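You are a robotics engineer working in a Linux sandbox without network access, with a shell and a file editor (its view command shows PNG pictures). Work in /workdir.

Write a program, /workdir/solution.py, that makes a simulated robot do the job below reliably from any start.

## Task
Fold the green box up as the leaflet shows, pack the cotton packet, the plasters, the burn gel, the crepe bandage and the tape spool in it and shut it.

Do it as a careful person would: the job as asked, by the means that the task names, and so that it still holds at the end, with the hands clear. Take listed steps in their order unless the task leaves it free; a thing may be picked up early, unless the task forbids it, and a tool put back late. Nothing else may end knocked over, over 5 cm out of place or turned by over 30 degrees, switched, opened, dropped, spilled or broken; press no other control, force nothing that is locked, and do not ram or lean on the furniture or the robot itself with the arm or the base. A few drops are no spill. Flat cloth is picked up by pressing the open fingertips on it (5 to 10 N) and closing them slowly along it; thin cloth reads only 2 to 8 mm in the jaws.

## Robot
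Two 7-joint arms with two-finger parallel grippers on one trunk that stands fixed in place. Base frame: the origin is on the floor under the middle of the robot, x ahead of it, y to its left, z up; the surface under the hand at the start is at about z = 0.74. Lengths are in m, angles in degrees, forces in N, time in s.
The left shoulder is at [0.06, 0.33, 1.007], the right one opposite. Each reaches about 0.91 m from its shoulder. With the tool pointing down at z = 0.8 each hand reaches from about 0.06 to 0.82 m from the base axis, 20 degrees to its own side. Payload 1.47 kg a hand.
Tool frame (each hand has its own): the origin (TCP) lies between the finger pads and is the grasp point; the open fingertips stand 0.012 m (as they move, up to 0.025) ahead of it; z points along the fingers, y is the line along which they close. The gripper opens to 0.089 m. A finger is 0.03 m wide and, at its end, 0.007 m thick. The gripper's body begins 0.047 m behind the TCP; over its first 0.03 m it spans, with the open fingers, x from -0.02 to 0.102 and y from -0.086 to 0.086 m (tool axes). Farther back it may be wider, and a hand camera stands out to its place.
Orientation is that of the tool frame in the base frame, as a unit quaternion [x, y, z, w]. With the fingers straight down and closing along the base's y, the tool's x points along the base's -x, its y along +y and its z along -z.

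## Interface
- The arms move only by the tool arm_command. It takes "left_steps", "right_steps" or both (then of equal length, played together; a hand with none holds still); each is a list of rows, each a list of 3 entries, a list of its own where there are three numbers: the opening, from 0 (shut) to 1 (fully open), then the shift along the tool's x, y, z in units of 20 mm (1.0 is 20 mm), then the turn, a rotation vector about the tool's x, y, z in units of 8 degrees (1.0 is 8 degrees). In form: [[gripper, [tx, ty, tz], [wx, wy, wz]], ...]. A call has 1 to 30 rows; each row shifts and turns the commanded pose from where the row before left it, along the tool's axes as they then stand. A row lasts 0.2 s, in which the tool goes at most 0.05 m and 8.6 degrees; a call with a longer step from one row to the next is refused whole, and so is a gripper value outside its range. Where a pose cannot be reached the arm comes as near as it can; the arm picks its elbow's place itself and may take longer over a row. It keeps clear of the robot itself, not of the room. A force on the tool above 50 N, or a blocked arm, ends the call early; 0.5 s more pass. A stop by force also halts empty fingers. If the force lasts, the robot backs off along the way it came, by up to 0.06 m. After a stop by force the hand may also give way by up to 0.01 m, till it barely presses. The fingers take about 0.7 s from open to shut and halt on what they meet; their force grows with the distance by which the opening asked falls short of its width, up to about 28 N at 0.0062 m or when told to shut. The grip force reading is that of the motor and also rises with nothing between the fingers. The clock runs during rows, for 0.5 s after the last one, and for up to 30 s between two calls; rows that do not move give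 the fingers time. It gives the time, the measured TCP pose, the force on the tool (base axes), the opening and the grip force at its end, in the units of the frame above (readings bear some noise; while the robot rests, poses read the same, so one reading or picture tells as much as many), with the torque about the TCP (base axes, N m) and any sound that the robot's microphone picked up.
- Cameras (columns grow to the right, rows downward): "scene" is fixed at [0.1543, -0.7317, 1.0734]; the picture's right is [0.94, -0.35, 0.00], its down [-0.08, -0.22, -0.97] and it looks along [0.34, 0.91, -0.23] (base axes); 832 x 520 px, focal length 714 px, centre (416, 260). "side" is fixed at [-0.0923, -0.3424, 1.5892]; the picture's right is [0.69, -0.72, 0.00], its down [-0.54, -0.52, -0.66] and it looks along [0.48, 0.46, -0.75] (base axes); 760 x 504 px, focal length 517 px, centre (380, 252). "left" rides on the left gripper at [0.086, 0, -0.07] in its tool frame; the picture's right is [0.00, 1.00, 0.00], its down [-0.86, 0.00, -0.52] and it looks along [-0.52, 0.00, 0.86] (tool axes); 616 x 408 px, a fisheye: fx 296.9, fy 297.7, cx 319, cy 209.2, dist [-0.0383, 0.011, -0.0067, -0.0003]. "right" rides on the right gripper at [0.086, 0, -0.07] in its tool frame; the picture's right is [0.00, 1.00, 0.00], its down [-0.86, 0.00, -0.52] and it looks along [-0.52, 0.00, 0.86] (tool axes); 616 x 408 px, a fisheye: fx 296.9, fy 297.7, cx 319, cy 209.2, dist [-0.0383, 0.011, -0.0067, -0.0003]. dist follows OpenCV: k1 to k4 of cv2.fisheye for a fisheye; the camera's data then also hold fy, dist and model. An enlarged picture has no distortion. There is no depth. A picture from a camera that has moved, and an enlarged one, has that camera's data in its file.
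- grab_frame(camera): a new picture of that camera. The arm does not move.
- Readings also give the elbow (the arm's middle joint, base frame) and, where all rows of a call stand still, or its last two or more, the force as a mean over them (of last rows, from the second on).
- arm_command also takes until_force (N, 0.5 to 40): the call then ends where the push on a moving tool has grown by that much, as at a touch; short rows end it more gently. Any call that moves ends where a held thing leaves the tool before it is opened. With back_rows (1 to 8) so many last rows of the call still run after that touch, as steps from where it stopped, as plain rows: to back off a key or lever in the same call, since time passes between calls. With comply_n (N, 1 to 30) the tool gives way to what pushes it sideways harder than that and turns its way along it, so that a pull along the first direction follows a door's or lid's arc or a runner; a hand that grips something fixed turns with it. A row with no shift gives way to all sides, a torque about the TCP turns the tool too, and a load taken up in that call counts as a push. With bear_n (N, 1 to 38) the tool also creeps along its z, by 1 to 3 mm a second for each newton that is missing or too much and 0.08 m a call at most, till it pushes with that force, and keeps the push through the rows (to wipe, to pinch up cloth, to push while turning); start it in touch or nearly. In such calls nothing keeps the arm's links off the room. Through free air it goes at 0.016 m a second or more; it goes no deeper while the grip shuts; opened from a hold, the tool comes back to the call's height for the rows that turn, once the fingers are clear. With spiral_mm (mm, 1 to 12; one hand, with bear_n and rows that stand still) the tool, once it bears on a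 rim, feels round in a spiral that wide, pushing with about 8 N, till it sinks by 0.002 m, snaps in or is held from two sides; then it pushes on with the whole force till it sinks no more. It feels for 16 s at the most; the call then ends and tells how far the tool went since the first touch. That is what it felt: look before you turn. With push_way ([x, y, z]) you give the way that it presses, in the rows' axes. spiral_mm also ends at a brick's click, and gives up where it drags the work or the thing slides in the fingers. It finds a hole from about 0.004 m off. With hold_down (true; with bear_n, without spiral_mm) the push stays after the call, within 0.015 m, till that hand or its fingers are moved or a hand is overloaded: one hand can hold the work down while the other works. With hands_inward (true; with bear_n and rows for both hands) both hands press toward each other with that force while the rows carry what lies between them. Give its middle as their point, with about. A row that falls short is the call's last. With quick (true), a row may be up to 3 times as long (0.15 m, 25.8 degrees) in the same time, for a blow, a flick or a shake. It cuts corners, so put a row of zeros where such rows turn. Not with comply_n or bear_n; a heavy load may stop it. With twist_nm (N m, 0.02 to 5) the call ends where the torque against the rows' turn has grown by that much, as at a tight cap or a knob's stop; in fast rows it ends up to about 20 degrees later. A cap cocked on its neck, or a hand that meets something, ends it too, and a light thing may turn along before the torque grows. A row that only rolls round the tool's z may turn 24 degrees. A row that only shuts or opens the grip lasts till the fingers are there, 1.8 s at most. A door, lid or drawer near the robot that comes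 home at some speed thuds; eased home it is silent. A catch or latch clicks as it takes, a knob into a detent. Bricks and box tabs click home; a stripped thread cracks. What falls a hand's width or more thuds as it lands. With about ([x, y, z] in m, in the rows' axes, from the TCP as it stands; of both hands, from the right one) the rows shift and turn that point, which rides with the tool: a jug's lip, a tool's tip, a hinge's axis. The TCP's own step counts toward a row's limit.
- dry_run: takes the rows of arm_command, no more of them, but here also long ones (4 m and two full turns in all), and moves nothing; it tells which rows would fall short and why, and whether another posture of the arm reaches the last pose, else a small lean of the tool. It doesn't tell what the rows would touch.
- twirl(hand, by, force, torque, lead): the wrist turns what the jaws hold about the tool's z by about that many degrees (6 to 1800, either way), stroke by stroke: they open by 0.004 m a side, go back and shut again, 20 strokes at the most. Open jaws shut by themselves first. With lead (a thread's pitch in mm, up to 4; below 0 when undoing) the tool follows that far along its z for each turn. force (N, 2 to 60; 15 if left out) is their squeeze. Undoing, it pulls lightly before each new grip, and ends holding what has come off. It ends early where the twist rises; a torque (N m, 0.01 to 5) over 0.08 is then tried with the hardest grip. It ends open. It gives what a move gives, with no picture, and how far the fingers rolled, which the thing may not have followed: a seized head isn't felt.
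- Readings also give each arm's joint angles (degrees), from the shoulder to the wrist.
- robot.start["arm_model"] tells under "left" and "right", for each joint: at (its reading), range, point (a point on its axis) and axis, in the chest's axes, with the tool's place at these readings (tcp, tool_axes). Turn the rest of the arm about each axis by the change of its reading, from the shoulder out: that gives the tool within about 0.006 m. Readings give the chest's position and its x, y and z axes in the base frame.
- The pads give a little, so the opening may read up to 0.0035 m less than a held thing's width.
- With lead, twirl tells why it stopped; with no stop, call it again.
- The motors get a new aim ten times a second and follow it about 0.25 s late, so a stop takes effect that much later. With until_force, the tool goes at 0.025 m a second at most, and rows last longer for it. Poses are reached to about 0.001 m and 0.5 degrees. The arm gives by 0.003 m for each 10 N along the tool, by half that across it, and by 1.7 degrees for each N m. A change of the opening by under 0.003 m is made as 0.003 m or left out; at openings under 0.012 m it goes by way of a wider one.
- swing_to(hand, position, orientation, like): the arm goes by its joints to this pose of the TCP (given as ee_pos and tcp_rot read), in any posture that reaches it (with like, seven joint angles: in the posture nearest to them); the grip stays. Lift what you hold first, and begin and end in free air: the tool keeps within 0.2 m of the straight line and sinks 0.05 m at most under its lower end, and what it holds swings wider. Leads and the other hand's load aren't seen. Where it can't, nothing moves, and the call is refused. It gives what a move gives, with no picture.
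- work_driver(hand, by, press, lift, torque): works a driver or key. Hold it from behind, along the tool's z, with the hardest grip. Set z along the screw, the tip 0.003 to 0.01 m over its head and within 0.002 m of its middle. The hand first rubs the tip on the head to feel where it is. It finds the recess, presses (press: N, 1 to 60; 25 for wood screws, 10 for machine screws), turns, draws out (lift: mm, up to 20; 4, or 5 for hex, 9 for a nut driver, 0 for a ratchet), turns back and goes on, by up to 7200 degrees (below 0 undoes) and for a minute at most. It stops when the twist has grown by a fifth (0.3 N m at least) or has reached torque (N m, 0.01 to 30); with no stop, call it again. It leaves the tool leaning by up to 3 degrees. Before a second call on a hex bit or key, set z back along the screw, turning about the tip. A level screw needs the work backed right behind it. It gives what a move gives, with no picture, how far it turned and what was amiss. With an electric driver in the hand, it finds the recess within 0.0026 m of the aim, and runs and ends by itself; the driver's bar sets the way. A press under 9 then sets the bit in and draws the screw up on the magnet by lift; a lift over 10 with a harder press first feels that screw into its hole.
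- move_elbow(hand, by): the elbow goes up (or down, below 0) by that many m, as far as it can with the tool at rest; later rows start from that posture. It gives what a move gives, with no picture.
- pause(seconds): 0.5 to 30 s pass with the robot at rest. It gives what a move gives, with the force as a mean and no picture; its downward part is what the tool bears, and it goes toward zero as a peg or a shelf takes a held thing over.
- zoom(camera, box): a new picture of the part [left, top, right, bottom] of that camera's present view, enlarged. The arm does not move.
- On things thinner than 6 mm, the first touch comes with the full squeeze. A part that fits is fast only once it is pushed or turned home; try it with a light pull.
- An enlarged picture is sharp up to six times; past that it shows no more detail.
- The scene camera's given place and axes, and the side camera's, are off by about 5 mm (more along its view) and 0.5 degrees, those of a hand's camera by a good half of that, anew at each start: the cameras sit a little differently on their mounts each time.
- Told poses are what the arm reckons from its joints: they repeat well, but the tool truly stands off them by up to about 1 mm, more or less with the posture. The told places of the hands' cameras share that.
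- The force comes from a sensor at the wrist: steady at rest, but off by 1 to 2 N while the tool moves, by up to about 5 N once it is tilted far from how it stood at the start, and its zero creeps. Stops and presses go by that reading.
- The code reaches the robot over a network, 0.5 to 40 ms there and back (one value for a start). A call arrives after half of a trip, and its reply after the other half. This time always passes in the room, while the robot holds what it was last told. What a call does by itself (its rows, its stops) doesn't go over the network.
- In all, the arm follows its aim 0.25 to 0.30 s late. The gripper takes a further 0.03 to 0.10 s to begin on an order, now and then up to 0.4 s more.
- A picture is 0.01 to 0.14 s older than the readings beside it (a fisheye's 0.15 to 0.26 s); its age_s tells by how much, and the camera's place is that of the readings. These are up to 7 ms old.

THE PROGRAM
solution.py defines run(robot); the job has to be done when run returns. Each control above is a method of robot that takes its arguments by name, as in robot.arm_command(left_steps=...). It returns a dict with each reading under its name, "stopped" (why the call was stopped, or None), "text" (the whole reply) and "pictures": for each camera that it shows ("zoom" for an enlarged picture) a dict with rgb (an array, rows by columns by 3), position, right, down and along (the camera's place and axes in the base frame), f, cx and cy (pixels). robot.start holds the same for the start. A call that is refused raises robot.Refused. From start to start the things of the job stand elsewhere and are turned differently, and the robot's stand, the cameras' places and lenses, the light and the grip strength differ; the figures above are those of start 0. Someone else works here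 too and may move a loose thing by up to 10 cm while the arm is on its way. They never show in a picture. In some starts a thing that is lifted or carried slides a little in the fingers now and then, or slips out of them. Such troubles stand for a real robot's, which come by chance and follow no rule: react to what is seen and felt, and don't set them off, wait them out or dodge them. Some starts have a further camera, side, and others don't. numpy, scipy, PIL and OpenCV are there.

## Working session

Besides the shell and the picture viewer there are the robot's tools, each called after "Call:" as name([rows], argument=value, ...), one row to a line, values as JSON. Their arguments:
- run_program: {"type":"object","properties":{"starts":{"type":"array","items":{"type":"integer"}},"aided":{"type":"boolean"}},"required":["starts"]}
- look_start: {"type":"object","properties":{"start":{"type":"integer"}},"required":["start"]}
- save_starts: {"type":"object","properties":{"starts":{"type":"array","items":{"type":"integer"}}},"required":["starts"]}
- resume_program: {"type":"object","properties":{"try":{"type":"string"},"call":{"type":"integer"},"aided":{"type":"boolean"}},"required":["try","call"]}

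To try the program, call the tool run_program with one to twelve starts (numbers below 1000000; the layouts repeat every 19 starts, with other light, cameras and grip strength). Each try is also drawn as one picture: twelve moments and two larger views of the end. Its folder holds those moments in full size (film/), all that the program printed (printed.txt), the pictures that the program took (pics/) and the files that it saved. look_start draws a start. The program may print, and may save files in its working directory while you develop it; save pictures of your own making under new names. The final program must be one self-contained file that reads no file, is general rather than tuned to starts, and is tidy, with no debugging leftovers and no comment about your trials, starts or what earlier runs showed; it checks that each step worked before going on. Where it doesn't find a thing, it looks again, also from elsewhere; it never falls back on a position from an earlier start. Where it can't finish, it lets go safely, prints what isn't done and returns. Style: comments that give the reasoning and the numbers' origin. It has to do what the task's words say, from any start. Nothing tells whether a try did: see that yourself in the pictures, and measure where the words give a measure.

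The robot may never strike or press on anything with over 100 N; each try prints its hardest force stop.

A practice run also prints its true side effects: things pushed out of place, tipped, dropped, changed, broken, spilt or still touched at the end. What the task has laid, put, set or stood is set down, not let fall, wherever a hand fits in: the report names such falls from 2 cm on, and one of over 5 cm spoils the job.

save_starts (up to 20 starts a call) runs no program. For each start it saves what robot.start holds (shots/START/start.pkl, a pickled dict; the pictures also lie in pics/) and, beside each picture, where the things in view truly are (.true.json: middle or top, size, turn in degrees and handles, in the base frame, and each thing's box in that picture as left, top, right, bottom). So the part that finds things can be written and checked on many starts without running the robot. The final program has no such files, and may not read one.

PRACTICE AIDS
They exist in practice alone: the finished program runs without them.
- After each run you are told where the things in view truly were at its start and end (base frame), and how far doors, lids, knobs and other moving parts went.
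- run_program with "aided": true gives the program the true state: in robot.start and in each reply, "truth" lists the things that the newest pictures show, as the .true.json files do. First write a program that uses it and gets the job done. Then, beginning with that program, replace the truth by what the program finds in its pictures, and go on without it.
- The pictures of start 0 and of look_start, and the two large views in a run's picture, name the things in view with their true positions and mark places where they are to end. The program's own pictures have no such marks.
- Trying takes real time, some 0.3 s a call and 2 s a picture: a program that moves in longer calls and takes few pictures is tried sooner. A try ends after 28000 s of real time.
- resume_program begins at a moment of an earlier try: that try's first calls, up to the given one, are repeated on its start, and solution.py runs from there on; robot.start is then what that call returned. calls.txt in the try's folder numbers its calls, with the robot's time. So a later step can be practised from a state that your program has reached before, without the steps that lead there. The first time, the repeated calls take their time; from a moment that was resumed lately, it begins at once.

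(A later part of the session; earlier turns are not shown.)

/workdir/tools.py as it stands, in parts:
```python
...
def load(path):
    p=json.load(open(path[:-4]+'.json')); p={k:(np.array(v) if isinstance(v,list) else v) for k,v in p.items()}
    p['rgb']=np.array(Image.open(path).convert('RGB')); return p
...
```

Call:
run_program(starts=[1017,1018,1019,1020,1021,1022,1023,1024,1025,1026])

```text
start 1017: the program ran to its end; ended at 829 s after 566 calls; force stops 0; side effects: none; picture: runs/130_start1017/film.png
truly, at the start (base frame, m): green box middle [0.422, 0.195, 0.741], turned -94.0 degrees; cotton packet middle [0.523, -0.044, 0.761], turned -83.0 degrees; green box inside top [0.423, 0.195, 0.743], turned -94.0 degrees; plasters middle [0.441, -0.133, 0.759], turned -97.0 degrees; burn gel middle [0.333, -0.084, 0.76], turned -87.0 degrees; crepe bandage middle [0.522, -0.14, 0.761], turned -91.0 degrees; tape spool middle [0.427, -0.035, 0.758], turned -91.0 degrees; green box right side middle [0.413, 0.073, 0.741], turned to 0.0 degrees (shut 90.0, open 0.0); green box back wall middle [0.525, 0.188, 0.741], turned to -0.0 degrees (shut 90.0, open 0.0); green box front wall middle [0.319, 0.203, 0.741], turned to -0.0 degrees (shut 90.0, open 0.0); green box right back ear middle [0.515, 0.065, 0.741], turned to 0.0 degrees (shut 90.0, open 0.0); green box right front ear middle [0.311, 0.08, 0.741], turned to -0.0 degrees (shut 90.0, open 0.0); green box wall top middle [0.289, 0.205, 0.741], turned to -0.0 degrees (shut 90.0, open 0.0); green box left side middle [0.431, 0.318, 0.741], turned to 0.0 degrees (shut 90.0, open 0.0); goods board middle [0.431, -0.085, 0.744], turned -91.0 degrees; green box left back ear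 middle [0.533, 0.311, 0.741], turned to 0.0 degrees (shut 90.0, open 0.0)
truly, at the end (base frame, m): green box middle [0.392, 0.155, 0.741], turned -90.0 degrees; cotton packet middle [0.371, 0.209, 0.755], turned 1.0 degrees; green box inside top [0.394, 0.155, 0.743], turned -90.0 degrees; plasters middle [0.368, 0.093, 0.753], turned 0.0 degrees; burn gel middle [0.382, 0.15, 0.754], turned 10.0 degrees; crepe bandage middle [0.439, 0.205, 0.755], turned 11.0 degrees; tape spool middle [0.435, 0.107, 0.752], turned -21.0 degrees; goods board middle [0.431, -0.085, 0.744], turned -91.0 degrees; green box left lid wing middle [0.396, 0.247, 0.774], turned to 89.9 degrees (shut 90.0, open 0.0); green box right lid wing middle [0.396, 0.063, 0.774], turned to 89.6 degrees (shut 90.0, open 0.0); green box left side middle [0.392, 0.251, 0.768], turned to 91.3 degrees (shut 90.0, open 0.0); green box right side middle [0.392, 0.059, 0.768], turned to 90.8 degrees (shut 90.0, open 0.0); green box left back ear middle [0.465, 0.222, 0.767], turned to 89.5 degrees (shut 90.0, open 0.0); green box right back ear middle [0.465, 0.088, 0.768], turned to 89.5 degrees (shut 90.0, open 0.0); green box lid middle [0.399, 0.155, 0.794], turned to 92.7 degrees (shut 90.0, open 0.0); green box back wall middle [0.47, 0.155, 0.768], turned to 87.6 degrees (shut 90.0, open 0.0)
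truly, parts that move: green box right side turns from 90 (shut) to 0 (open) degrees: 0 at the start, 0 to 158.1 on the way, 90.8 at the end; green box back wall turns from 90 (shut) to 0 (open) degrees: -0 at the start, -0.1 to 87.6 on the way, 87.6 at the end; green box front wall turns from 90 (shut) to 0 (open) degrees: -0 at the start, -0 to 90.6 on the way, 89.5 at the end; green box right back ear turns from 90 (shut) to 0 (open) degrees: 0 at the start, -69.4 to 166.9 on the way, 89.5 at the end; green box right front ear turns from 90 (shut) to 0 (open) degrees: -0 at the start, -69.4 to 162.8 on the way, 89.6 at the end; green box wall top turns from 90 (shut) to 0 (open) degrees: -0 at the start, -0 to 97.7 on the way, 93.2 at the end; green box left side turns from 90 (shut) to 0 (open) degrees: 0 at the start, 0 to 157.8 on the way, 91.3 at the end; green box left back ear turns from 90 (shut) to 0 (open) degrees: 0 at the start, -68.4 to 164.9 on the way, 89.5 at the end
The box is folded, packed and shut.

start 1018: the program ran to its end; ended at 828 s after 569 calls; force stops 0; side effects: none; picture: runs/130_start1018/film.png
truly, at the start (base frame, m): green box middle [0.443, 0.16, 0.741], turned -105.0 degrees; cotton packet middle [0.522, -0.071, 0.761], turned -76.0 degrees; green box inside top [0.444, 0.16, 0.743], turned -105.0 degrees; plasters middle [0.449, -0.169, 0.759], turned -90.0 degrees; burn gel middle [0.337, -0.131, 0.76], turned -80.0 degrees; crepe bandage middle [0.531, -0.167, 0.761], turned -84.0 degrees; tape spool middle [0.425, -0.073, 0.758], turned -84.0 degrees; green box back wall middle [0.542, 0.133, 0.741], turned to -0.0 degrees (shut 90.0, open 0.0); green box left side middle [0.476, 0.279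, 0.741], turned to 0.0 degrees (shut 90.0, open 0.0); green box front wall middle [0.343, 0.188, 0.741], turned to -0.0 degrees (shut 90.0, open 0.0); green box left back ear middle [0.574, 0.251, 0.741], turned to 0.0 degrees (shut 90.0, open 0.0); green box right side middle [0.41, 0.041, 0.741], turned to 0.0 degrees (shut 90.0, open 0.0); green box wall top middle [0.314, 0.196, 0.741], turned to -0.0 degrees (shut 90.0, open 0.0); green box left front ear middle [0.377, 0.306, 0.741], turned to -0.0 degrees (shut 90.0, open 0.0); green box right back ear middle [0.509, 0.014, 0.741], turned to 0.0 degrees (shut 90.0, open 0.0); green box inner wall middle [0.286, 0.203, 0.741], turned to -0.0 degrees (shut 90.0, open 0.0)
truly, at the end (base frame, m): green box middle [0.392, 0.157, 0.741], turned -90.0 degrees; cotton packet middle [0.371, 0.21, 0.755], turned 0.0 degrees; green box inside top [0.393, 0.157, 0.743], turned -90.0 degrees; plasters middle [0.37, 0.094, 0.753], turned 0.0 degrees; burn gel middle [0.381, 0.151, 0.754], turned 10.0 degrees; crepe bandage middle [0.437, 0.206, 0.755], turned 18.0 degrees; tape spool middle [0.434, 0.108, 0.752], turned -14.0 degrees; green box left lid wing middle [0.396, 0.248, 0.773], turned to 90.7 degrees (shut 90.0, open 0.0); green box right lid wing middle [0.395, 0.065, 0.773], turned to 90.4 degrees (shut 90.0, open 0.0); green box left side middle [0.392, 0.252, 0.768], turned to 91.3 degrees (shut 90.0, open 0.0); green box right side middle [0.391, 0.06, 0.768], turned to 90.7 degrees (shut 90.0, open 0.0); green box left back ear middle [0.465, 0.223, 0.767], turned to 89.5 degrees (shut 90.0, open 0.0); green box right back ear middle [0.465, 0.09, 0.768], turned to 89.5 degrees (shut 90.0, open 0.0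); goods board middle [0.434, -0.122, 0.744], turned -84.0 degrees; green box lid middle [0.399, 0.157, 0.794], turned to 93.0 degrees (shut 90.0, open 0.0); green box back wall middle [0.469, 0.156, 0.768], turned to 87.6 degrees (shut 90.0, open 0.0)
truly, parts that move: green box back wall turns from 90 (shut) to 0 (open) degrees: -0 at the start, -0.1 to 87.6 on the way, 87.6 at the end; green box left side turns from 90 (shut) to 0 (open) degrees: 0 at the start, 0 to 158.2 on the way, 91.3 at the end; green box front wall turns from 90 (shut) to 0 (open) degrees: -0 at the start, -0 to 90.6 on the way, 89.5 at the end; green box left back ear turns from 90 (shut) to 0 (open) degrees: 0 at the start, -69.7 to 164.8 on the way, 89.5 at the end; green box right side turns from 90 (shut) to 0 (open) degrees: 0 at the start, 0 to 157.7 on the way, 90.7 at the end; green box wall top turns from 90 (shut) to 0 (open) degrees: -0 at the start, -0 to 97.6 on the way, 93.5 at the end; green box left front ear turns from 90 (shut) to 0 (open) degrees: -0 at the start, -69.7 to 162.4 on the way, 89.6 at the end; green box right back ear turns from 90 (shut) to 0 (open) degrees: 0 at the start, -68.2 to 166.9 on the way, 89.5 at the end
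The box is folded, packed and shut.

start 1019: the program ran to its end; ended at 855 s after 601 calls; force stops 0; side effects: none; picture: runs/130_start1019/film.png
truly, at the start (base frame, m): green box middle [0.416, 0.166, 0.741], turned -76.0 degrees; cotton packet middle [0.456, -0.068, 0.761], turned -76.0 degrees; green box inside top [0.417, 0.167, 0.743], turned -76.0 degrees; plasters middle [0.384, -0.165, 0.759], turned -90.0 degrees; burn gel middle [0.271, -0.128, 0.76], turned -80.0 degrees; crepe bandage middle [0.466, -0.163, 0.761], turned -84.0 degrees; tape spool middle [0.359, -0.069, 0.758], turned -84.0 degrees; green box left side middle [0.385, 0.286, 0.741], turned to 0.0 degrees (shut 90.0, open 0.0); green box back wall middle [0.516, 0.192, 0.741], turned to -0.0 degrees (shut 90.0, open 0.0); green box front wall middle [0.316, 0.141, 0.741], turned to -0.0 degrees (shut 90.0, open 0.0); green box left back ear middle [0.485, 0.311, 0.741], turned to 0.0 degrees (shut 90.0, open 0.0); green box left front ear middle [0.286, 0.26, 0.741], turned to -0.0 degrees (shut 90.0, open 0.0); green box wall top middle [0.287, 0.133, 0.741], turned to -0.0 degrees (shut 90.0, open 0.0); green box right side middle [0.446, 0.047, 0.741], turned to 0.0 degrees (shut 90.0, open 0.0); green box inner wall middle [0.258, 0.126, 0.741], turned to -0.0 degrees (shut 90.0, open 0.0); green box right back ear middle [0.545, 0.072, 0.741], turned to 0.0 degrees (shut 90.0, open 0.0)
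truly, at the end (base frame, m): green box middle [0.392, 0.157, 0.741], turned -90.0 degrees; cotton packet middle [0.373, 0.21, 0.755], turned 0.0 degrees; green box inside top [0.394, 0.157, 0.743], turned -90.0 degrees; plasters middle [0.37, 0.093, 0.753], turned 0.0 degrees; burn gel middle [0.383, 0.152, 0.754], turned 10.0 degrees; crepe bandage middle [0.438, 0.206, 0.755], turned 17.0 degrees; tape spool middle [0.435, 0.109, 0.752], turned -15.0 degrees; green box left lid wing middle [0.396, 0.248, 0.774], turned to 91.5 degrees (shut 90.0, open 0.0); green box right lid wing middle [0.396, 0.065, 0.774], turned to 90.9 degrees (shut 90.0, open 0.0); green box left side middle [0.392, 0.253, 0.768], turned to 91.3 degrees (shut 90.0, open 0.0); green box right side middle [0.392, 0.061, 0.768], turned to 90.6 degrees (shut 90.0, open 0.0); green box left back ear middle [0.466, 0.223, 0.767], turned to 89.5 degrees (shut 90.0, open 0.0); green box right back ear middle [0.466, 0.09, 0.768], turned to 89.5 degrees (shut 90.0, open 0.0); goods board middle [0.369, -0.119, 0.744], turned -84.0 degrees; green box lid middle [0.399, 0.157, 0.794], turned to 92.9 degrees (shut 90.0, open 0.0); green box back wall middle [0.47, 0.157, 0.768], turned to 87.6 degrees (shut 90.0, open 0.0)
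truly, parts that move: green box left side turns from 90 (shut) to 0 (open) degrees: 0 at the start, 0 to 158 on the way, 91.3 at the end; green box back wall turns from 90 (shut) to 0 (open) degrees: -0 at the start, -0.4 to 87.6 on the way, 87.6 at the end; green box front wall turns from 90 (shut) to 0 (open) degrees: -0 at the start, -0 to 90.6 on the way, 89.5 at the end; green box left back ear turns from 90 (shut) to 0 (open) degrees: 0 at the start, -68.9 to 163.8 on the way, 89.5 at the end; green box left front ear turns from 90 (shut) to 0 (open) degrees: -0 at the start, -69 to 163.9 on the way, 89.6 at the end; green box wall top turns from 90 (shut) to 0 (open) degrees: -0 at the start, -0 to 97.7 on the way, 93.1 at the end; green box right side turns from 90 (shut) to 0 (open) degrees: 0 at the start, 0 to 157.9 on the way, 90.6 at the end; green box inner wall turns from 90 (shut) to 0 (open) degrees: -0 at the start, -0.5 to 109.3 on the way, 86.1 at the end
Not right yet: bringing the blank into reach.
Not right yet: bringing the blank into reach.
The box is folded, packed and shut.

start 1020: the program ran to its end; ended at 836 s after 564 calls; force stops 0; side effects: none; picture: runs/130_start1020/film.png
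truly, at the start (base frame, m): green box middle [0.394, 0.187, 0.741], turned -97.0 degrees; cotton packet middle [0.522, -0.061, 0.761], turned -83.0 degrees; green box inside top [0.396, 0.187, 0.743], turned -97.0 degrees; plasters middle [0.439, -0.15, 0.759], turned -97.0 degrees; burn gel middle [0.331, -0.101, 0.76], turned -87.0 degrees; crepe bandage middle [0.521, -0.157, 0.761], turned -91.0 degrees; tape spool middle [0.425, -0.052, 0.758], turned -91.0 degrees; goods board middle [0.429, -0.102, 0.744], turned -91.0 degrees; green box back wall middle [0.497, 0.174, 0.741], turned to -0.0 degrees (shut 90.0, open 0.0); green box right side middle [0.379, 0.065, 0.741], turned to 0.0 degrees (shut 90.0, open 0.0); green box right back ear middle [0.48, 0.052, 0.741], turned to 0.0 degrees (shut 90.0, open 0.0); green box front wall middle [0.292, 0.2, 0.741], turned to -0.0 degrees (shut 90.0, open 0.0); green box left side middle [0.41, 0.309, 0.741], turned to 0.0 degrees (shut 90.0, open 0.0); green box left back ear middle [0.511, 0.296, 0.741], turned to 0.0 degrees (shut 90.0, open 0.0); green box lid middle [0.594, 0.162, 0.741], turned to 0.0 degrees (shut 90.0, open 0.0); green box wall top middle [0.262, 0.204, 0.741], turned to -0.0 degrees (shut 90.0, open 0.0)
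truly, at the end (base frame, m): green box middle [0.392, 0.156, 0.741], turned -90.0 degrees; cotton packet middle [0.371, 0.21, 0.755], turned 0.0 degrees; green box inside top [0.394, 0.156, 0.743], turned -90.0 degrees; plasters middle [0.368, 0.093, 0.753], turned 0.0 degrees; burn gel middle [0.383, 0.15, 0.754], turned 10.0 degrees; crepe bandage middle [0.436, 0.206, 0.755], turned 11.0 degrees; tape spool middle [0.437, 0.11, 0.752], turned -21.0 degrees; green box left lid wing middle [0.396, 0.248, 0.774], turned to 89.7 degrees (shut 90.0, open 0.0); green box right lid wing middle [0.397, 0.064, 0.774], turned to 89.7 degrees (shut 90.0, open 0.0); goods board middle [0.429, -0.102, 0.744], turned -91.0 degrees; green box left side middle [0.392, 0.252, 0.768], turned to 91.3 degrees (shut 90.0, open 0.0); green box right side middle [0.393, 0.06, 0.768], turned to 91.0 degrees (shut 90.0, open 0.0); green box left back ear middle [0.465, 0.223, 0.767], turned to 89.5 degrees (shut 90.0, open 0.0); green box right back ear middle [0.466, 0.09, 0.767], turned to 89.5 degrees (shut 90.0, open 0.0); green box lid middle [0.399, 0.156, 0.794], turned to 92.8 degrees (shut 90.0, open 0.0); green box back wall middle [0.47, 0.157, 0.768], turned to 87.6 degrees (shut 90.0, open 0.0)
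truly, parts that move: green box back wall turns from 90 (shut) to 0 (open) degrees: -0 at the start, -0.1 to 87.6 on the way, 87.6 at the end; green box right side turns from 90 (shut) to 0 (open) degrees: 0 at the start, 0 to 154.7 on the way, 91 at the end; green box right back ear turns from 90 (shut) to 0 (open) degrees: 0 at the start, -58.3 to 167.9 on the way, 89.5 at the end; green box front wall turns from 90 (shut) to 0 (open) degrees: -0 at the start, -0 to 90.6 on the way, 89.5 at the end; green box left side turns from 90 (shut) to 0 (open) degrees: 0 at the start, 0 to 156.3 on the way, 91.3 at the end; green box left back ear turns from 90 (shut) to 0 (open) degrees: 0 at the start, -63.6 to 165.3 on the way, 89.5 at the end; green box lid turns from 90 (shut) to 0 (open) degrees: 0 at the start, -0.4 to 92.8 on the way, 92.8 at the end; green box wall top turns from 90 (shut) to 0 (open) degrees: -0 at the start, -0 to 97.8 on the way, 92.4 at the end
The box is folded, packed and shut.

start 1021: the program ran to its end; ended at 849 s after 587 calls; force stops 0; side effects: none; picture: runs/130_start1021/film.png
truly, at the start (base frame, m): green box middle [0.445, 0.154, 0.741], turned -110.0 degrees; cotton packet middle [0.513, -0.055, 0.761], turned -75.0 degrees; green box inside top [0.446, 0.153, 0.743], turned -110.0 degrees; plasters middle [0.442, -0.154, 0.759], turned -89.0 degrees; burn gel middle [0.329, -0.12, 0.76], turned -79.0 degrees; crepe bandage middle [0.524, -0.151, 0.761], turned -83.0 degrees; tape spool middle [0.416, -0.059, 0.758], turned -83.0 degrees; goods board middle [0.427, -0.108, 0.744], turned -83.0 degrees; green box right side middle [0.403, 0.038, 0.741], turned to -0.0 degrees (shut 90.0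, open 0.0); green box right front ear middle [0.307, 0.073, 0.741], turned to 0.0 degrees (shut 90.0, open 0.0); green box front wall middle [0.348, 0.189, 0.741], turned to -0.0 degrees (shut 90.0, open 0.0); green box wall top middle [0.319, 0.199, 0.741], turned to -0.0 degrees (shut 90.0, open 0.0); green box inner wall middle [0.292, 0.209, 0.741], turned to -0.0 degrees (shut 90.0, open 0.0); green box right back ear middle [0.5, 0.004, 0.741], turned to -0.0 degrees (shut 90.0, open 0.0); green box back wall middle [0.542, 0.119, 0.741], turned to 0.0 degrees (shut 90.0, open 0.0); green box left side middle [0.486, 0.27, 0.741], turned to -0.0 degrees (shut 90.0, open 0.0)
truly, at the end (base frame, m): green box middle [0.394, 0.156, 0.741], turned -90.0 degrees; cotton packet middle [0.372, 0.211, 0.755], turned 0.0 degrees; green box inside top [0.396, 0.156, 0.743], turned -90.0 degrees; plasters middle [0.37, 0.095, 0.753], turned 0.0 degrees; burn gel middle [0.381, 0.15, 0.754], turned 10.0 degrees; crepe bandage middle [0.439, 0.206, 0.755], turned 20.0 degrees; tape spool middle [0.434, 0.109, 0.752], turned -13.0 degrees; green box left lid wing middle [0.398, 0.249, 0.774], turned to 89.4 degrees (shut 90.0, open 0.0); green box right lid wing middle [0.397, 0.064, 0.774], turned to 90.0 degrees (shut 90.0, open 0.0); goods board middle [0.426, -0.107, 0.744], turned -83.0 degrees; green box right side middle [0.393, 0.06, 0.768], turned to 90.8 degrees (shut 90.0, open 0.0); green box left side middle [0.394, 0.252, 0.768], turned to 91.3 degrees (shut 90.0, open 0.0); green box left back ear middle [0.468, 0.222, 0.767], turned to 89.5 degrees (shut 90.0, open 0.0); green box right back ear middle [0.467, 0.089, 0.768], turned to 89.5 degrees (shut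 90.0, open 0.0); green box lid middle [0.401, 0.156, 0.794], turned to 92.7 degrees (shut 90.0, open 0.0); green box back wall middle [0.472, 0.156, 0.768], turned to 87.6 degrees (shut 90.0, open 0.0)
truly, parts that move: green box right side turns from 90 (shut) to 0 (open) degrees: -0 at the start, -0 to 156.8 on the way, 90.8 at the end; green box right front ear turns from 90 (shut) to 0 (open) degrees: 0 at the start, -65.4 to 163.1 on the way, 89.6 at the end; green box front wall turns from 90 (shut) to 0 (open) degrees: -0 at the start, -0 to 90.6 on the way, 89.5 at the end; green box wall top turns from 90 (shut) to 0 (open) degrees: -0 at the start, -0 to 97.8 on the way, 93 at the end; green box inner wall turns from 90 (shut) to 0 (open) degrees: -0 at the start, -0.5 to 110.5 on the way, 86.2 at the end; green box right back ear turns from 90 (shut) to 0 (open) degrees: -0 at the start, -65.3 to 167.1 on the way, 89.5 at the end; green box back wall turns from 90 (shut) to 0 (open) degrees: 0 at the start, -0.1 to 87.6 on the way, 87.6 at the end; green box left side turns from 90 (shut) to 0 (open) degrees: -0 at the start, -0 to 156.3 on the way, 91.3 at the end
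Trouble with packing the burn gel: a finger came down on something
The box is folded, packed and shut.

start 1022: the program ran to its end; ended at 820 s after 567 calls; force stops 0; side effects: none; picture: runs/130_start1022/film.png
truly, at the start (base frame, m): green box middle [0.367, 0.153, 0.741], turned -87.0 degrees; cotton packet middle [0.504, -0.051, 0.761], turned -73.0 degrees; green box inside top [0.368, 0.153, 0.743], turned -87.0 degrees; plasters middle [0.437, -0.152, 0.759], turned -87.0 degrees; burn gel middle [0.323, -0.121, 0.76], turned -77.0 degrees; crepe bandage middle [0.519, -0.146, 0.761], turned -81.0 degrees; tape spool middle [0.407, -0.058, 0.758], turned -81.0 degrees; green box lid flap middle [0.661, 0.171, 0.741], turned to 0.0 degrees (shut 90.0, open 0.0); green box left lid wing middle [0.564, 0.278, 0.741], turned to 0.0 degrees (shut 90.0, open 0.0); green box lid middle [0.568, 0.165, 0.741], turned to 0.0 degrees (shut 90.0, open 0.0); green box back wall middle [0.47, 0.159, 0.741], turned to -0.0 degrees (shut 90.0, open 0.0); green box left back ear middle [0.462, 0.282, 0.741], turned to 0.0 degrees (shut 90.0, open 0.0); green box right lid wing middle [0.578, 0.054, 0.741], turned to 0.0 degrees (shut 90.0, open 0.0); green box right back ear middle [0.477, 0.037, 0.741], turned to 0.0 degrees (shut 90.0, open 0.0); goods board middle [0.42, -0.106, 0.744], turned -81.0 degrees; box leaflet middle [0.674, 0.544, 0.873], turned -96.0 degrees
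truly, at the end (base frame, m): green box middle [0.393, 0.157, 0.741], turned -90.0 degrees; cotton packet middle [0.37, 0.211, 0.755], turned 1.0 degrees; green box inside top [0.394, 0.157, 0.743], turned -90.0 degrees; plasters middle [0.368, 0.094, 0.753], turned 0.0 degrees; burn gel middle [0.382, 0.151, 0.754], turned 10.0 degrees; crepe bandage middle [0.437, 0.206, 0.755], turned 21.0 degrees; tape spool middle [0.435, 0.11, 0.752], turned -11.0 degrees; green box left lid wing middle [0.397, 0.249, 0.773], turned to 89.5 degrees (shut 90.0, open 0.0); green box right lid wing middle [0.397, 0.065, 0.773], turned to 90.7 degrees (shut 90.0, open 0.0); green box left side middle [0.392, 0.253, 0.768], turned to 91.3 degrees (shut 90.0, open 0.0); green box left back ear middle [0.466, 0.224, 0.767], turned to 89.5 degrees (shut 90.0, open 0.0); green box right side middle [0.393, 0.061, 0.768], turned to 90.7 degrees (shut 90.0, open 0.0); goods board middle [0.42, -0.106, 0.744], turned -81.0 degrees; green box right back ear middle [0.466, 0.09, 0.768], turned to 89.5 degrees (shut 90.0, open 0.0); green box lid middle [0.4, 0.157, 0.793], turned to 93.3 degrees (shut 90.0, open 0.0); green box back wall middle [0.47, 0.157, 0.768], turned to 87.7 degrees (shut 90.0, open 0.0)
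truly, parts that move: green box lid flap turns from 90 (shut) to 0 (open) degrees: 0 at the start, 0 to 106.6 on the way, 86.4 at the end; green box left lid wing turns from 90 (shut) to 0 (open) degrees: 0 at the start, 0 to 151.8 on the way, 89.5 at the end; green box lid turns from 90 (shut) to 0 (open) degrees: 0 at the start, -0.5 to 93.4 on the way, 93.3 at the end; green box back wall turns from 90 (shut) to 0 (open) degrees: -0 at the start, -0.3 to 87.7 on the way, 87.7 at the end; green box left back ear turns from 90 (shut) to 0 (open) degrees: 0 at the start, -67.1 to 164 on the way, 89.5 at the end; green box right lid wing turns from 90 (shut) to 0 (open) degrees: 0 at the start, 0 to 154.5 on the way, 90.7 at the end; green box right back ear turns from 90 (shut) to 0 (open) degrees: 0 at the start, -67.2 to 168.1 on the way, 89.5 at the end; green box left side turns from 90 (shut) to 0 (open) degrees: 0 at the start, 0 to 157.4 on the way, 91.3 at the end
The box is folded, packed and shut.

start 1023: the program ran to its end; ended at 837 s after 574 calls; force stops 0; side effects: none; picture: runs/130_start1023/film.png
truly, at the start (base frame, m): green box middle [0.388, 0.188, 0.741], turned -118.0 degrees; cotton packet middle [0.485, -0.068, 0.761], turned -78.0 degrees; green box inside top [0.39, 0.187, 0.743], turned -118.0 degrees; plasters middle [0.409, -0.163, 0.759], turned -92.0 degrees; burn gel middle [0.298, -0.122, 0.76], turned -82.0 degrees; crepe bandage middle [0.491, -0.164, 0.761], turned -86.0 degrees; tape spool middle [0.387, -0.067, 0.758], turned -86.0 degrees; goods board middle [0.396, -0.116, 0.744], turned -86.0 degrees; green box right lid wing middle [0.516, -0.007, 0.741], turned to -0.0 degrees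 (shut 90.0, open 0.0); green box right side middle [0.33, 0.079, 0.741], turned to 0.0 degrees (shut 90.0, open 0.0); green box back wall middle [0.479, 0.139, 0.741], turned to -0.0 degrees (shut 90.0, open 0.0); green box right back ear middle [0.421, 0.031, 0.741], turned to 0.0 degrees (shut 90.0, open 0.0); green box front wall middle [0.297, 0.236, 0.741], turned to -0.0 degrees (shut 90.0, open 0.0); green box right front ear middle [0.24, 0.128, 0.741], turned to -0.0 degrees (shut 90.0, open 0.0); green box lid flap middle [0.648, 0.049, 0.741], turned to 0.0 degrees (shut 90.0, open 0.0); green box wall top middle [0.271, 0.251, 0.741], turned to -0.0 degrees (shut 90.0, open 0.0)
truly, at the end (base frame, m): green box middle [0.392, 0.157, 0.741], turned -90.0 degrees; cotton packet middle [0.372, 0.212, 0.755], turned -1.0 degrees; green box inside top [0.393, 0.157, 0.743], turned -90.0 degrees; plasters middle [0.367, 0.095, 0.753], turned -1.0 degrees; burn gel middle [0.381, 0.152, 0.754], turned 10.0 degrees; crepe bandage middle [0.439, 0.205, 0.755], turned 20.0 degrees; tape spool middle [0.433, 0.109, 0.752], turned -17.0 degrees; green box left lid wing middle [0.396, 0.249, 0.773], turned to 89.6 degrees (shut 90.0, open 0.0); green box right lid wing middle [0.395, 0.065, 0.773], turned to 89.8 degrees (shut 90.0, open 0.0); green box left side middle [0.392, 0.253, 0.768], turned to 91.4 degrees (shut 90.0, open 0.0); green box left back ear middle [0.465, 0.223, 0.767], turned to 89.5 degrees (shut 90.0, open 0.0); green box right side middle [0.391, 0.061, 0.768], turned to 90.7 degrees (shut 90.0, open 0.0); green box right back ear middle [0.465, 0.09, 0.768], turned to 89.5 degrees (shut 90.0, open 0.0); goods board middle [0.396, -0.116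, 0.744], turned -86.0 degrees; green box lid middle [0.399, 0.157, 0.794], turned to 93.0 degrees (shut 90.0, open 0.0); green box back wall middle [0.469, 0.157, 0.768], turned to 87.6 degrees (shut 90.0, open 0.0)
truly, parts that move: green box right lid wing turns from 90 (shut) to 0 (open) degrees: -0 at the start, -0 to 153 on the way, 89.8 at the end; green box right side turns from 90 (shut) to 0 (open) degrees: 0 at the start, 0 to 157.2 on the way, 90.7 at the end; green box back wall turns from 90 (shut) to 0 (open) degrees: -0 at the start, -0.3 to 87.6 on the way, 87.6 at the end; green box right back ear turns from 90 (shut) to 0 (open) degrees: 0 at the start, -66.3 to 167.4 on the way, 89.5 at the end; green box front wall turns from 90 (shut) to 0 (open) degrees: -0 at the start, -0 to 90.6 on the way, 89.5 at the end; green box right front ear turns from 90 (shut) to 0 (open) degrees: -0 at the start, -66.3 to 163.3 on the way, 89.6 at the end; green box lid flap turns from 90 (shut) to 0 (open) degrees: 0 at the start, 0 to 104.4 on the way, 86.7 at the end; green box wall top turns from 90 (shut) to 0 (open) degrees: -0 at the start, -0 to 97.3 on the way, 92.7 at the end
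The box is folded, packed and shut.

start 1024: the program ran to its end; ended at 867 s after 597 calls; force stops 0; side effects: none; picture: runs/130_start1024/film.png
truly, at the start (base frame, m): green box middle [0.406, 0.213, 0.741], turned -92.0 degrees; cotton packet middle [0.473, -0.077, 0.761], turned -86.0 degrees; green box inside top [0.408, 0.213, 0.743], turned -92.0 degrees; plasters middle [0.385, -0.161, 0.759], turned -100.0 degrees; burn gel middle [0.28, -0.105, 0.76], turned -90.0 degrees; crepe bandage middle [0.466, -0.173, 0.761], turned -94.0 degrees; tape spool middle [0.377, -0.062, 0.758], turned -94.0 degrees; goods board middle [0.378, -0.112, 0.744], turned -94.0 degrees; green box back wall middle [0.509, 0.21, 0.741], turned to -0.0 degrees (shut 90.0, open 0.0); green box left side middle [0.41, 0.336, 0.741], turned to 0.0 degrees (shut 90.0, open 0.0); green box left back ear middle [0.513, 0.333, 0.741], turned to 0.0 degrees (shut 90.0, open 0.0); green box front wall middle [0.303, 0.217, 0.741], turned to -0.0 degrees (shut 90.0, open 0.0); green box right side middle [0.402, 0.09, 0.741], turned to 0.0 degrees (shut 90.0, open 0.0); green box left front ear middle [0.308, 0.34, 0.741], turned to -0.0 degrees (shut 90.0, open 0.0); green box lid middle [0.607, 0.206, 0.741], turned to 0.0 degrees (shut 90.0, open 0.0); green box right back ear middle [0.504, 0.087, 0.741], turned to 0.0 degrees (shut 90.0, open 0.0)
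truly, at the end (base frame, m): green box middle [0.393, 0.156, 0.741], turned -90.0 degrees; cotton packet middle [0.373, 0.209, 0.755], turned 0.0 degrees; plasters middle [0.368, 0.093, 0.753], turned -1.0 degrees; crepe bandage middle [0.438, 0.205, 0.755], turned 8.0 degrees; green box left lid wing middle [0.397, 0.248, 0.774], turned to 88.6 degrees (shut 90.0, open 0.0); green box right lid wing middle [0.396, 0.063, 0.774], turned to 89.5 degrees (shut 90.0, open 0.0); green box left side middle [0.393, 0.251, 0.768], turned to 91.3 degrees (shut 90.0, open 0.0); green box left back ear middle [0.466, 0.222, 0.767], turned to 89.5 degrees (shut 90.0, open 0.0); green box right side middle [0.392, 0.059, 0.768], turned to 90.7 degrees (shut 90.0, open 0.0); green box right back ear middle [0.466, 0.089, 0.768], turned to 89.5 degrees (shut 90.0, open 0.0); goods board middle [0.378, -0.112, 0.744], turned -94.0 degrees; green box lid middle [0.4, 0.156, 0.794], turned to 92.7 degrees (shut 90.0, open 0.0); green box back wall middle [0.47, 0.155, 0.768], turned to 87.6 degrees (shut 90.0, open 0.0); green box left front ear middle [0.319, 0.222, 0.767], turned to 89.6 degrees (shut 90.0, open 0.0); green box right front ear middle [0.319, 0.089, 0.768], turned to 89.6 degrees (shut 90.0, open 0.0); green box wall top middle [0.319, 0.156, 0.794], turned to 92.8 degrees (shut 90.0, open 0.0)
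truly, parts that move: green box back wall turns from 90 (shut) to 0 (open) degrees: -0 at the start, -0.1 to 87.6 on the way, 87.6 at the end; green box left side turns from 90 (shut) to 0 (open) degrees: 0 at the start, 0 to 158.1 on the way, 91.3 at the end; green box left back ear turns from 90 (shut) to 0 (open) degrees: 0 at the start, -69.4 to 165.9 on the way, 89.5 at the end; green box front wall turns from 90 (shut) to 0 (open) degrees: -0 at the start, -0 to 90.6 on the way, 89.5 at the end; green box right side turns from 90 (shut) to 0 (open) degrees: 0 at the start, 0 to 157.8 on the way, 90.7 at the end; green box left front ear turns from 90 (shut) to 0 (open) degrees: -0 at the start, -69.4 to 163.3 on the way, 89.6 at the end; green box lid turns from 90 (shut) to 0 (open) degrees: 0 at the start, -0.3 to 92.7 on the way, 92.7 at the end; green box right back ear turns from 90 (shut) to 0 (open) degrees: 0 at the start, -68.4 to 168.1 on the way, 89.5 at the end
Trouble with packing the cotton packet: a finger came down on something
The box is folded, packed and shut.

start 1025: the program ran to its end; ended at 832 s after 570 calls; force stops 0; side effects: none; picture: runs/130_start1025/film.png
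truly, at the start (base frame, m): green box middle [0.443, 0.185, 0.741], turned -101.0 degrees; cotton packet middle [0.452, -0.088, 0.761], turned -78.0 degrees; green box inside top [0.444, 0.184, 0.743], turned -101.0 degrees; plasters middle [0.378, -0.184, 0.759], turned -92.0 degrees; burn gel middle [0.266, -0.145, 0.76], turned -82.0 degrees; crepe bandage middle [0.46, -0.184, 0.761], turned -86.0 degrees; tape spool middle [0.355, -0.088, 0.758], turned -86.0 degrees; green box right side middle [0.42, 0.064, 0.741], turned to 0.0 degrees (shut 90.0, open 0.0); green box right back ear middle [0.52, 0.045, 0.741], turned to 0.0 degrees (shut 90.0, open 0.0); green box back wall middle [0.544, 0.165, 0.741], turned to -0.0 degrees (shut 90.0, open 0.0); green box right front ear middle [0.319, 0.083, 0.741], turned to -0.0 degrees (shut 90.0, open 0.0); goods board middle [0.364, -0.137, 0.744], turned -86.0 degrees; green box front wall middle [0.341, 0.204, 0.741], turned to -0.0 degrees (shut 90.0, open 0.0); green box wall top middle [0.312, 0.21, 0.741], turned to -0.0 degrees (shut 90.0, open 0.0); green box right lid wing middle [0.623, 0.036, 0.741], turned to 0.0 degrees (shut 90.0, open 0.0); green box lid middle [0.64, 0.147, 0.741], turned to 0.0 degrees (shut 90.0, open 0.0)
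truly, at the end (base frame, m): green box middle [0.392, 0.156, 0.741], turned -90.0 degrees; cotton packet middle [0.371, 0.21, 0.755], turned 0.0 degrees; green box inside top [0.394, 0.156, 0.743], turned -90.0 degrees; plasters middle [0.369, 0.094, 0.753], turned 0.0 degrees; burn gel middle [0.381, 0.151, 0.754], turned 10.0 degrees; crepe bandage middle [0.438, 0.205, 0.755], turned 16.0 degrees; tape spool middle [0.435, 0.108, 0.752], turned -16.0 degrees; green box left lid wing middle [0.396, 0.248, 0.774], turned to 90.1 degrees (shut 90.0, open 0.0); green box right lid wing middle [0.396, 0.064, 0.774], turned to 90.5 degrees (shut 90.0, open 0.0); green box left side middle [0.393, 0.251, 0.768], turned to 91.3 degrees (shut 90.0, open 0.0); green box right side middle [0.392, 0.059, 0.768], turned to 90.7 degrees (shut 90.0, open 0.0); green box left back ear middle [0.466, 0.222, 0.767], turned to 89.5 degrees (shut 90.0, open 0.0); green box right back ear middle [0.465, 0.088, 0.768], turned to 89.5 degrees (shut 90.0, open 0.0); goods board middle [0.364, -0.137, 0.744], turned -86.0 degrees; green box lid middle [0.399, 0.156, 0.794], turned to 92.4 degrees (shut 90.0, open 0.0); green box back wall middle [0.47, 0.155, 0.768], turned to 87.6 degrees (shut 90.0, open 0.0)
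truly, parts that move: green box right side turns from 90 (shut) to 0 (open) degrees: 0 at the start, 0 to 158 on the way, 90.7 at the end; green box right back ear turns from 90 (shut) to 0 (open) degrees: 0 at the start, -69.2 to 168.3 on the way, 89.5 at the end; green box back wall turns from 90 (shut) to 0 (open) degrees: -0 at the start, -0.1 to 87.6 on the way, 87.6 at the end; green box right front ear turns from 90 (shut) to 0 (open) degrees: -0 at the start, -69.3 to 162.9 on the way, 89.6 at the end; green box front wall turns from 90 (shut) to 0 (open) degrees: -0 at the start, -0 to 90.6 on the way, 89.5 at the end; green box wall top turns from 90 (shut) to 0 (open) degrees: -0 at the start, -0 to 97.7 on the way, 93.5 at the end; green box right lid wing turns from 90 (shut) to 0 (open) degrees: 0 at the start, 0 to 154.1 on the way, 90.5 at the end; green box lid turns from 90 (shut) to 0 (open) degrees: 0 at the start, -0.4 to 92.4 on the way, 92.4 at the end
The box is folded, packed and shut.

start 1026: the program ran to its end; ended at 874 s after 597 calls; force stops 0; side effects: none; picture: runs/130_start1026/film.png
truly, at the start (base frame, m): green box middle [0.381, 0.213, 0.741], turned -107.0 degrees; cotton packet middle [0.455, -0.082, 0.761], turned -82.0 degrees; green box inside top [0.383, 0.213, 0.743], turned -107.0 degrees; plasters middle [0.373, -0.172, 0.759], turned -96.0 degrees; burn gel middle [0.265, -0.123, 0.76], turned -86.0 degrees; crepe bandage middle [0.455, -0.178, 0.761], turned -90.0 degrees; tape spool middle [0.358, -0.074, 0.758], turned -90.0 degrees; green box back wall middle [0.48, 0.183, 0.741], turned to -0.0 degrees (shut 90.0, open 0.0); green box right back ear middle [0.443, 0.065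, 0.741], turned to 0.0 degrees (shut 90.0, open 0.0); green box right side middle [0.345, 0.095, 0.741], turned to 0.0 degrees (shut 90.0, open 0.0); green box lid middle [0.574, 0.153, 0.741], turned to 0.0 degrees (shut 90.0, open 0.0); goods board middle [0.363, -0.124, 0.744], turned -90.0 degrees; green box left back ear middle [0.516, 0.3, 0.741], turned to 0.0 degrees (shut 90.0, open 0.0); green box left side middle [0.418, 0.331, 0.741], turned to 0.0 degrees (shut 90.0, open 0.0); green box front wall middle [0.283, 0.244, 0.741], turned to -0.0 degrees (shut 90.0, open 0.0); green box right lid wing middle [0.544, 0.045, 0.741], turned to 0.0 degrees (shut 90.0, open 0.0)
truly, at the end (base frame, m): green box middle [0.391, 0.155, 0.741], turned -90.0 degrees; cotton packet middle [0.372, 0.211, 0.755], turned 0.0 degrees; green box inside top [0.393, 0.155, 0.743], turned -90.0 degrees; plasters middle [0.367, 0.094, 0.753], turned -1.0 degrees; burn gel middle [0.38, 0.15, 0.754], turned 10.0 degrees; crepe bandage middle [0.436, 0.204, 0.755], turned 36.0 degrees; tape spool middle [0.435, 0.107, 0.752], turned -20.0 degrees; green box left lid wing middle [0.396, 0.247, 0.774], turned to 90.1 degrees (shut 90.0, open 0.0); green box right lid wing middle [0.394, 0.063, 0.774], turned to 88.9 degrees (shut 90.0, open 0.0); green box left side middle [0.392, 0.251, 0.768], turned to 91.3 degrees (shut 90.0, open 0.0); green box left back ear middle [0.465, 0.221, 0.767], turned to 89.5 degrees (shut 90.0, open 0.0); green box right side middle [0.39, 0.059, 0.768], turned to 90.9 degrees (shut 90.0, open 0.0); green box right back ear middle [0.464, 0.088, 0.768], turned to 89.5 degrees (shut 90.0, open 0.0); goods board middle [0.363, -0.124, 0.744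], turned -90.0 degrees; green box lid middle [0.398, 0.155, 0.794], turned to 92.8 degrees (shut 90.0, open 0.0); green box back wall middle [0.469, 0.155, 0.768], turned to 87.6 degrees (shut 90.0, open 0.0)
truly, parts that move: green box back wall turns from 90 (shut) to 0 (open) degrees: -0 at the start, -0 to 87.6 on the way, 87.6 at the end; green box right back ear turns from 90 (shut) to 0 (open) degrees: 0 at the start, -65 to 167.8 on the way, 89.5 at the end; green box right side turns from 90 (shut) to 0 (open) degrees: 0 at the start, 0 to 156.7 on the way, 90.9 at the end; green box lid turns from 90 (shut) to 0 (open) degrees: 0 at the start, -0.4 to 92.9 on the way, 92.8 at the end; green box left back ear turns from 90 (shut) to 0 (open) degrees: 0 at the start, -65.6 to 164.1 on the way, 89.5 at the end; green box left side turns from 90 (shut) to 0 (open) degrees: 0 at the start, 0 to 157 on the way, 91.3 at the end; green box front wall turns from 90 (shut) to 0 (open) degrees: -0 at the start, -0 to 90.6 on the way, 89.5 at the end; green box right lid wing turns from 90 (shut) to 0 (open) degrees: 0 at the start, 0 to 151.4 on the way, 88.9 at the end
Trouble with packing the crepe bandage: it slipped out of the fingers
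The box is folded, packed and shut.
```

View /workdir/runs/130_start1024/film.png

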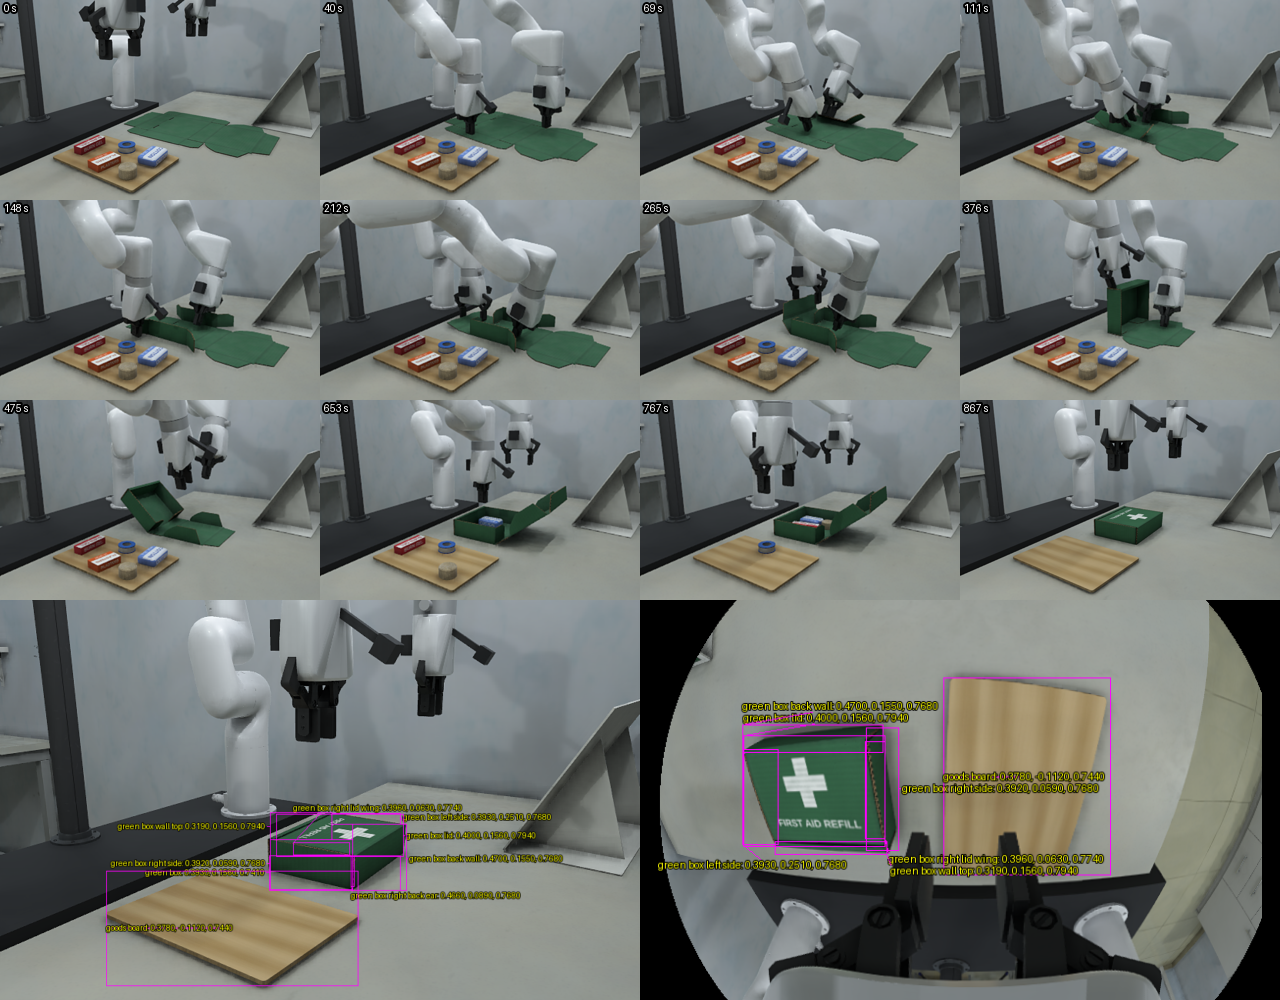

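```bash
cd /workdir && python3 - <<'E'
import glob,json,os,cv2,numpy as np
rows=[[],[]]
for s in range(1017,1027):
    fs=sorted(glob.glob(f'runs/130_start{s}/pics/*right.json'),key=lambda f:int(os.path.basename(f).split('_')[0]))
    inb=[f for f in fs if abs(json.load(open(f))['position'][1]-0.156)<0.02 and 0.94<json.load(open(f))['position'][2]<0.97]
    a=cv2.imread(inb[-1][:-4]+'png'); b=cv2.imread(fs[-1][:-4]+'png')
    rows[0].append(cv2.resize(a[20:340,140:500],(300,266))); rows[1].append(cv2.resize(b[40:360,0:360] if False else b,(300,200)))
im=np.vstack([np.hstack(rows[0][:5]),np.hstack(rows[1][:5]),np.hstack(rows[0][5:]),np.hstack(rows[1][5:])])
cv2.imwrite('/tmp/a.png',((im/255.)**0.7*255).astype(np.uint8))
E
```

```text
(no output)
```

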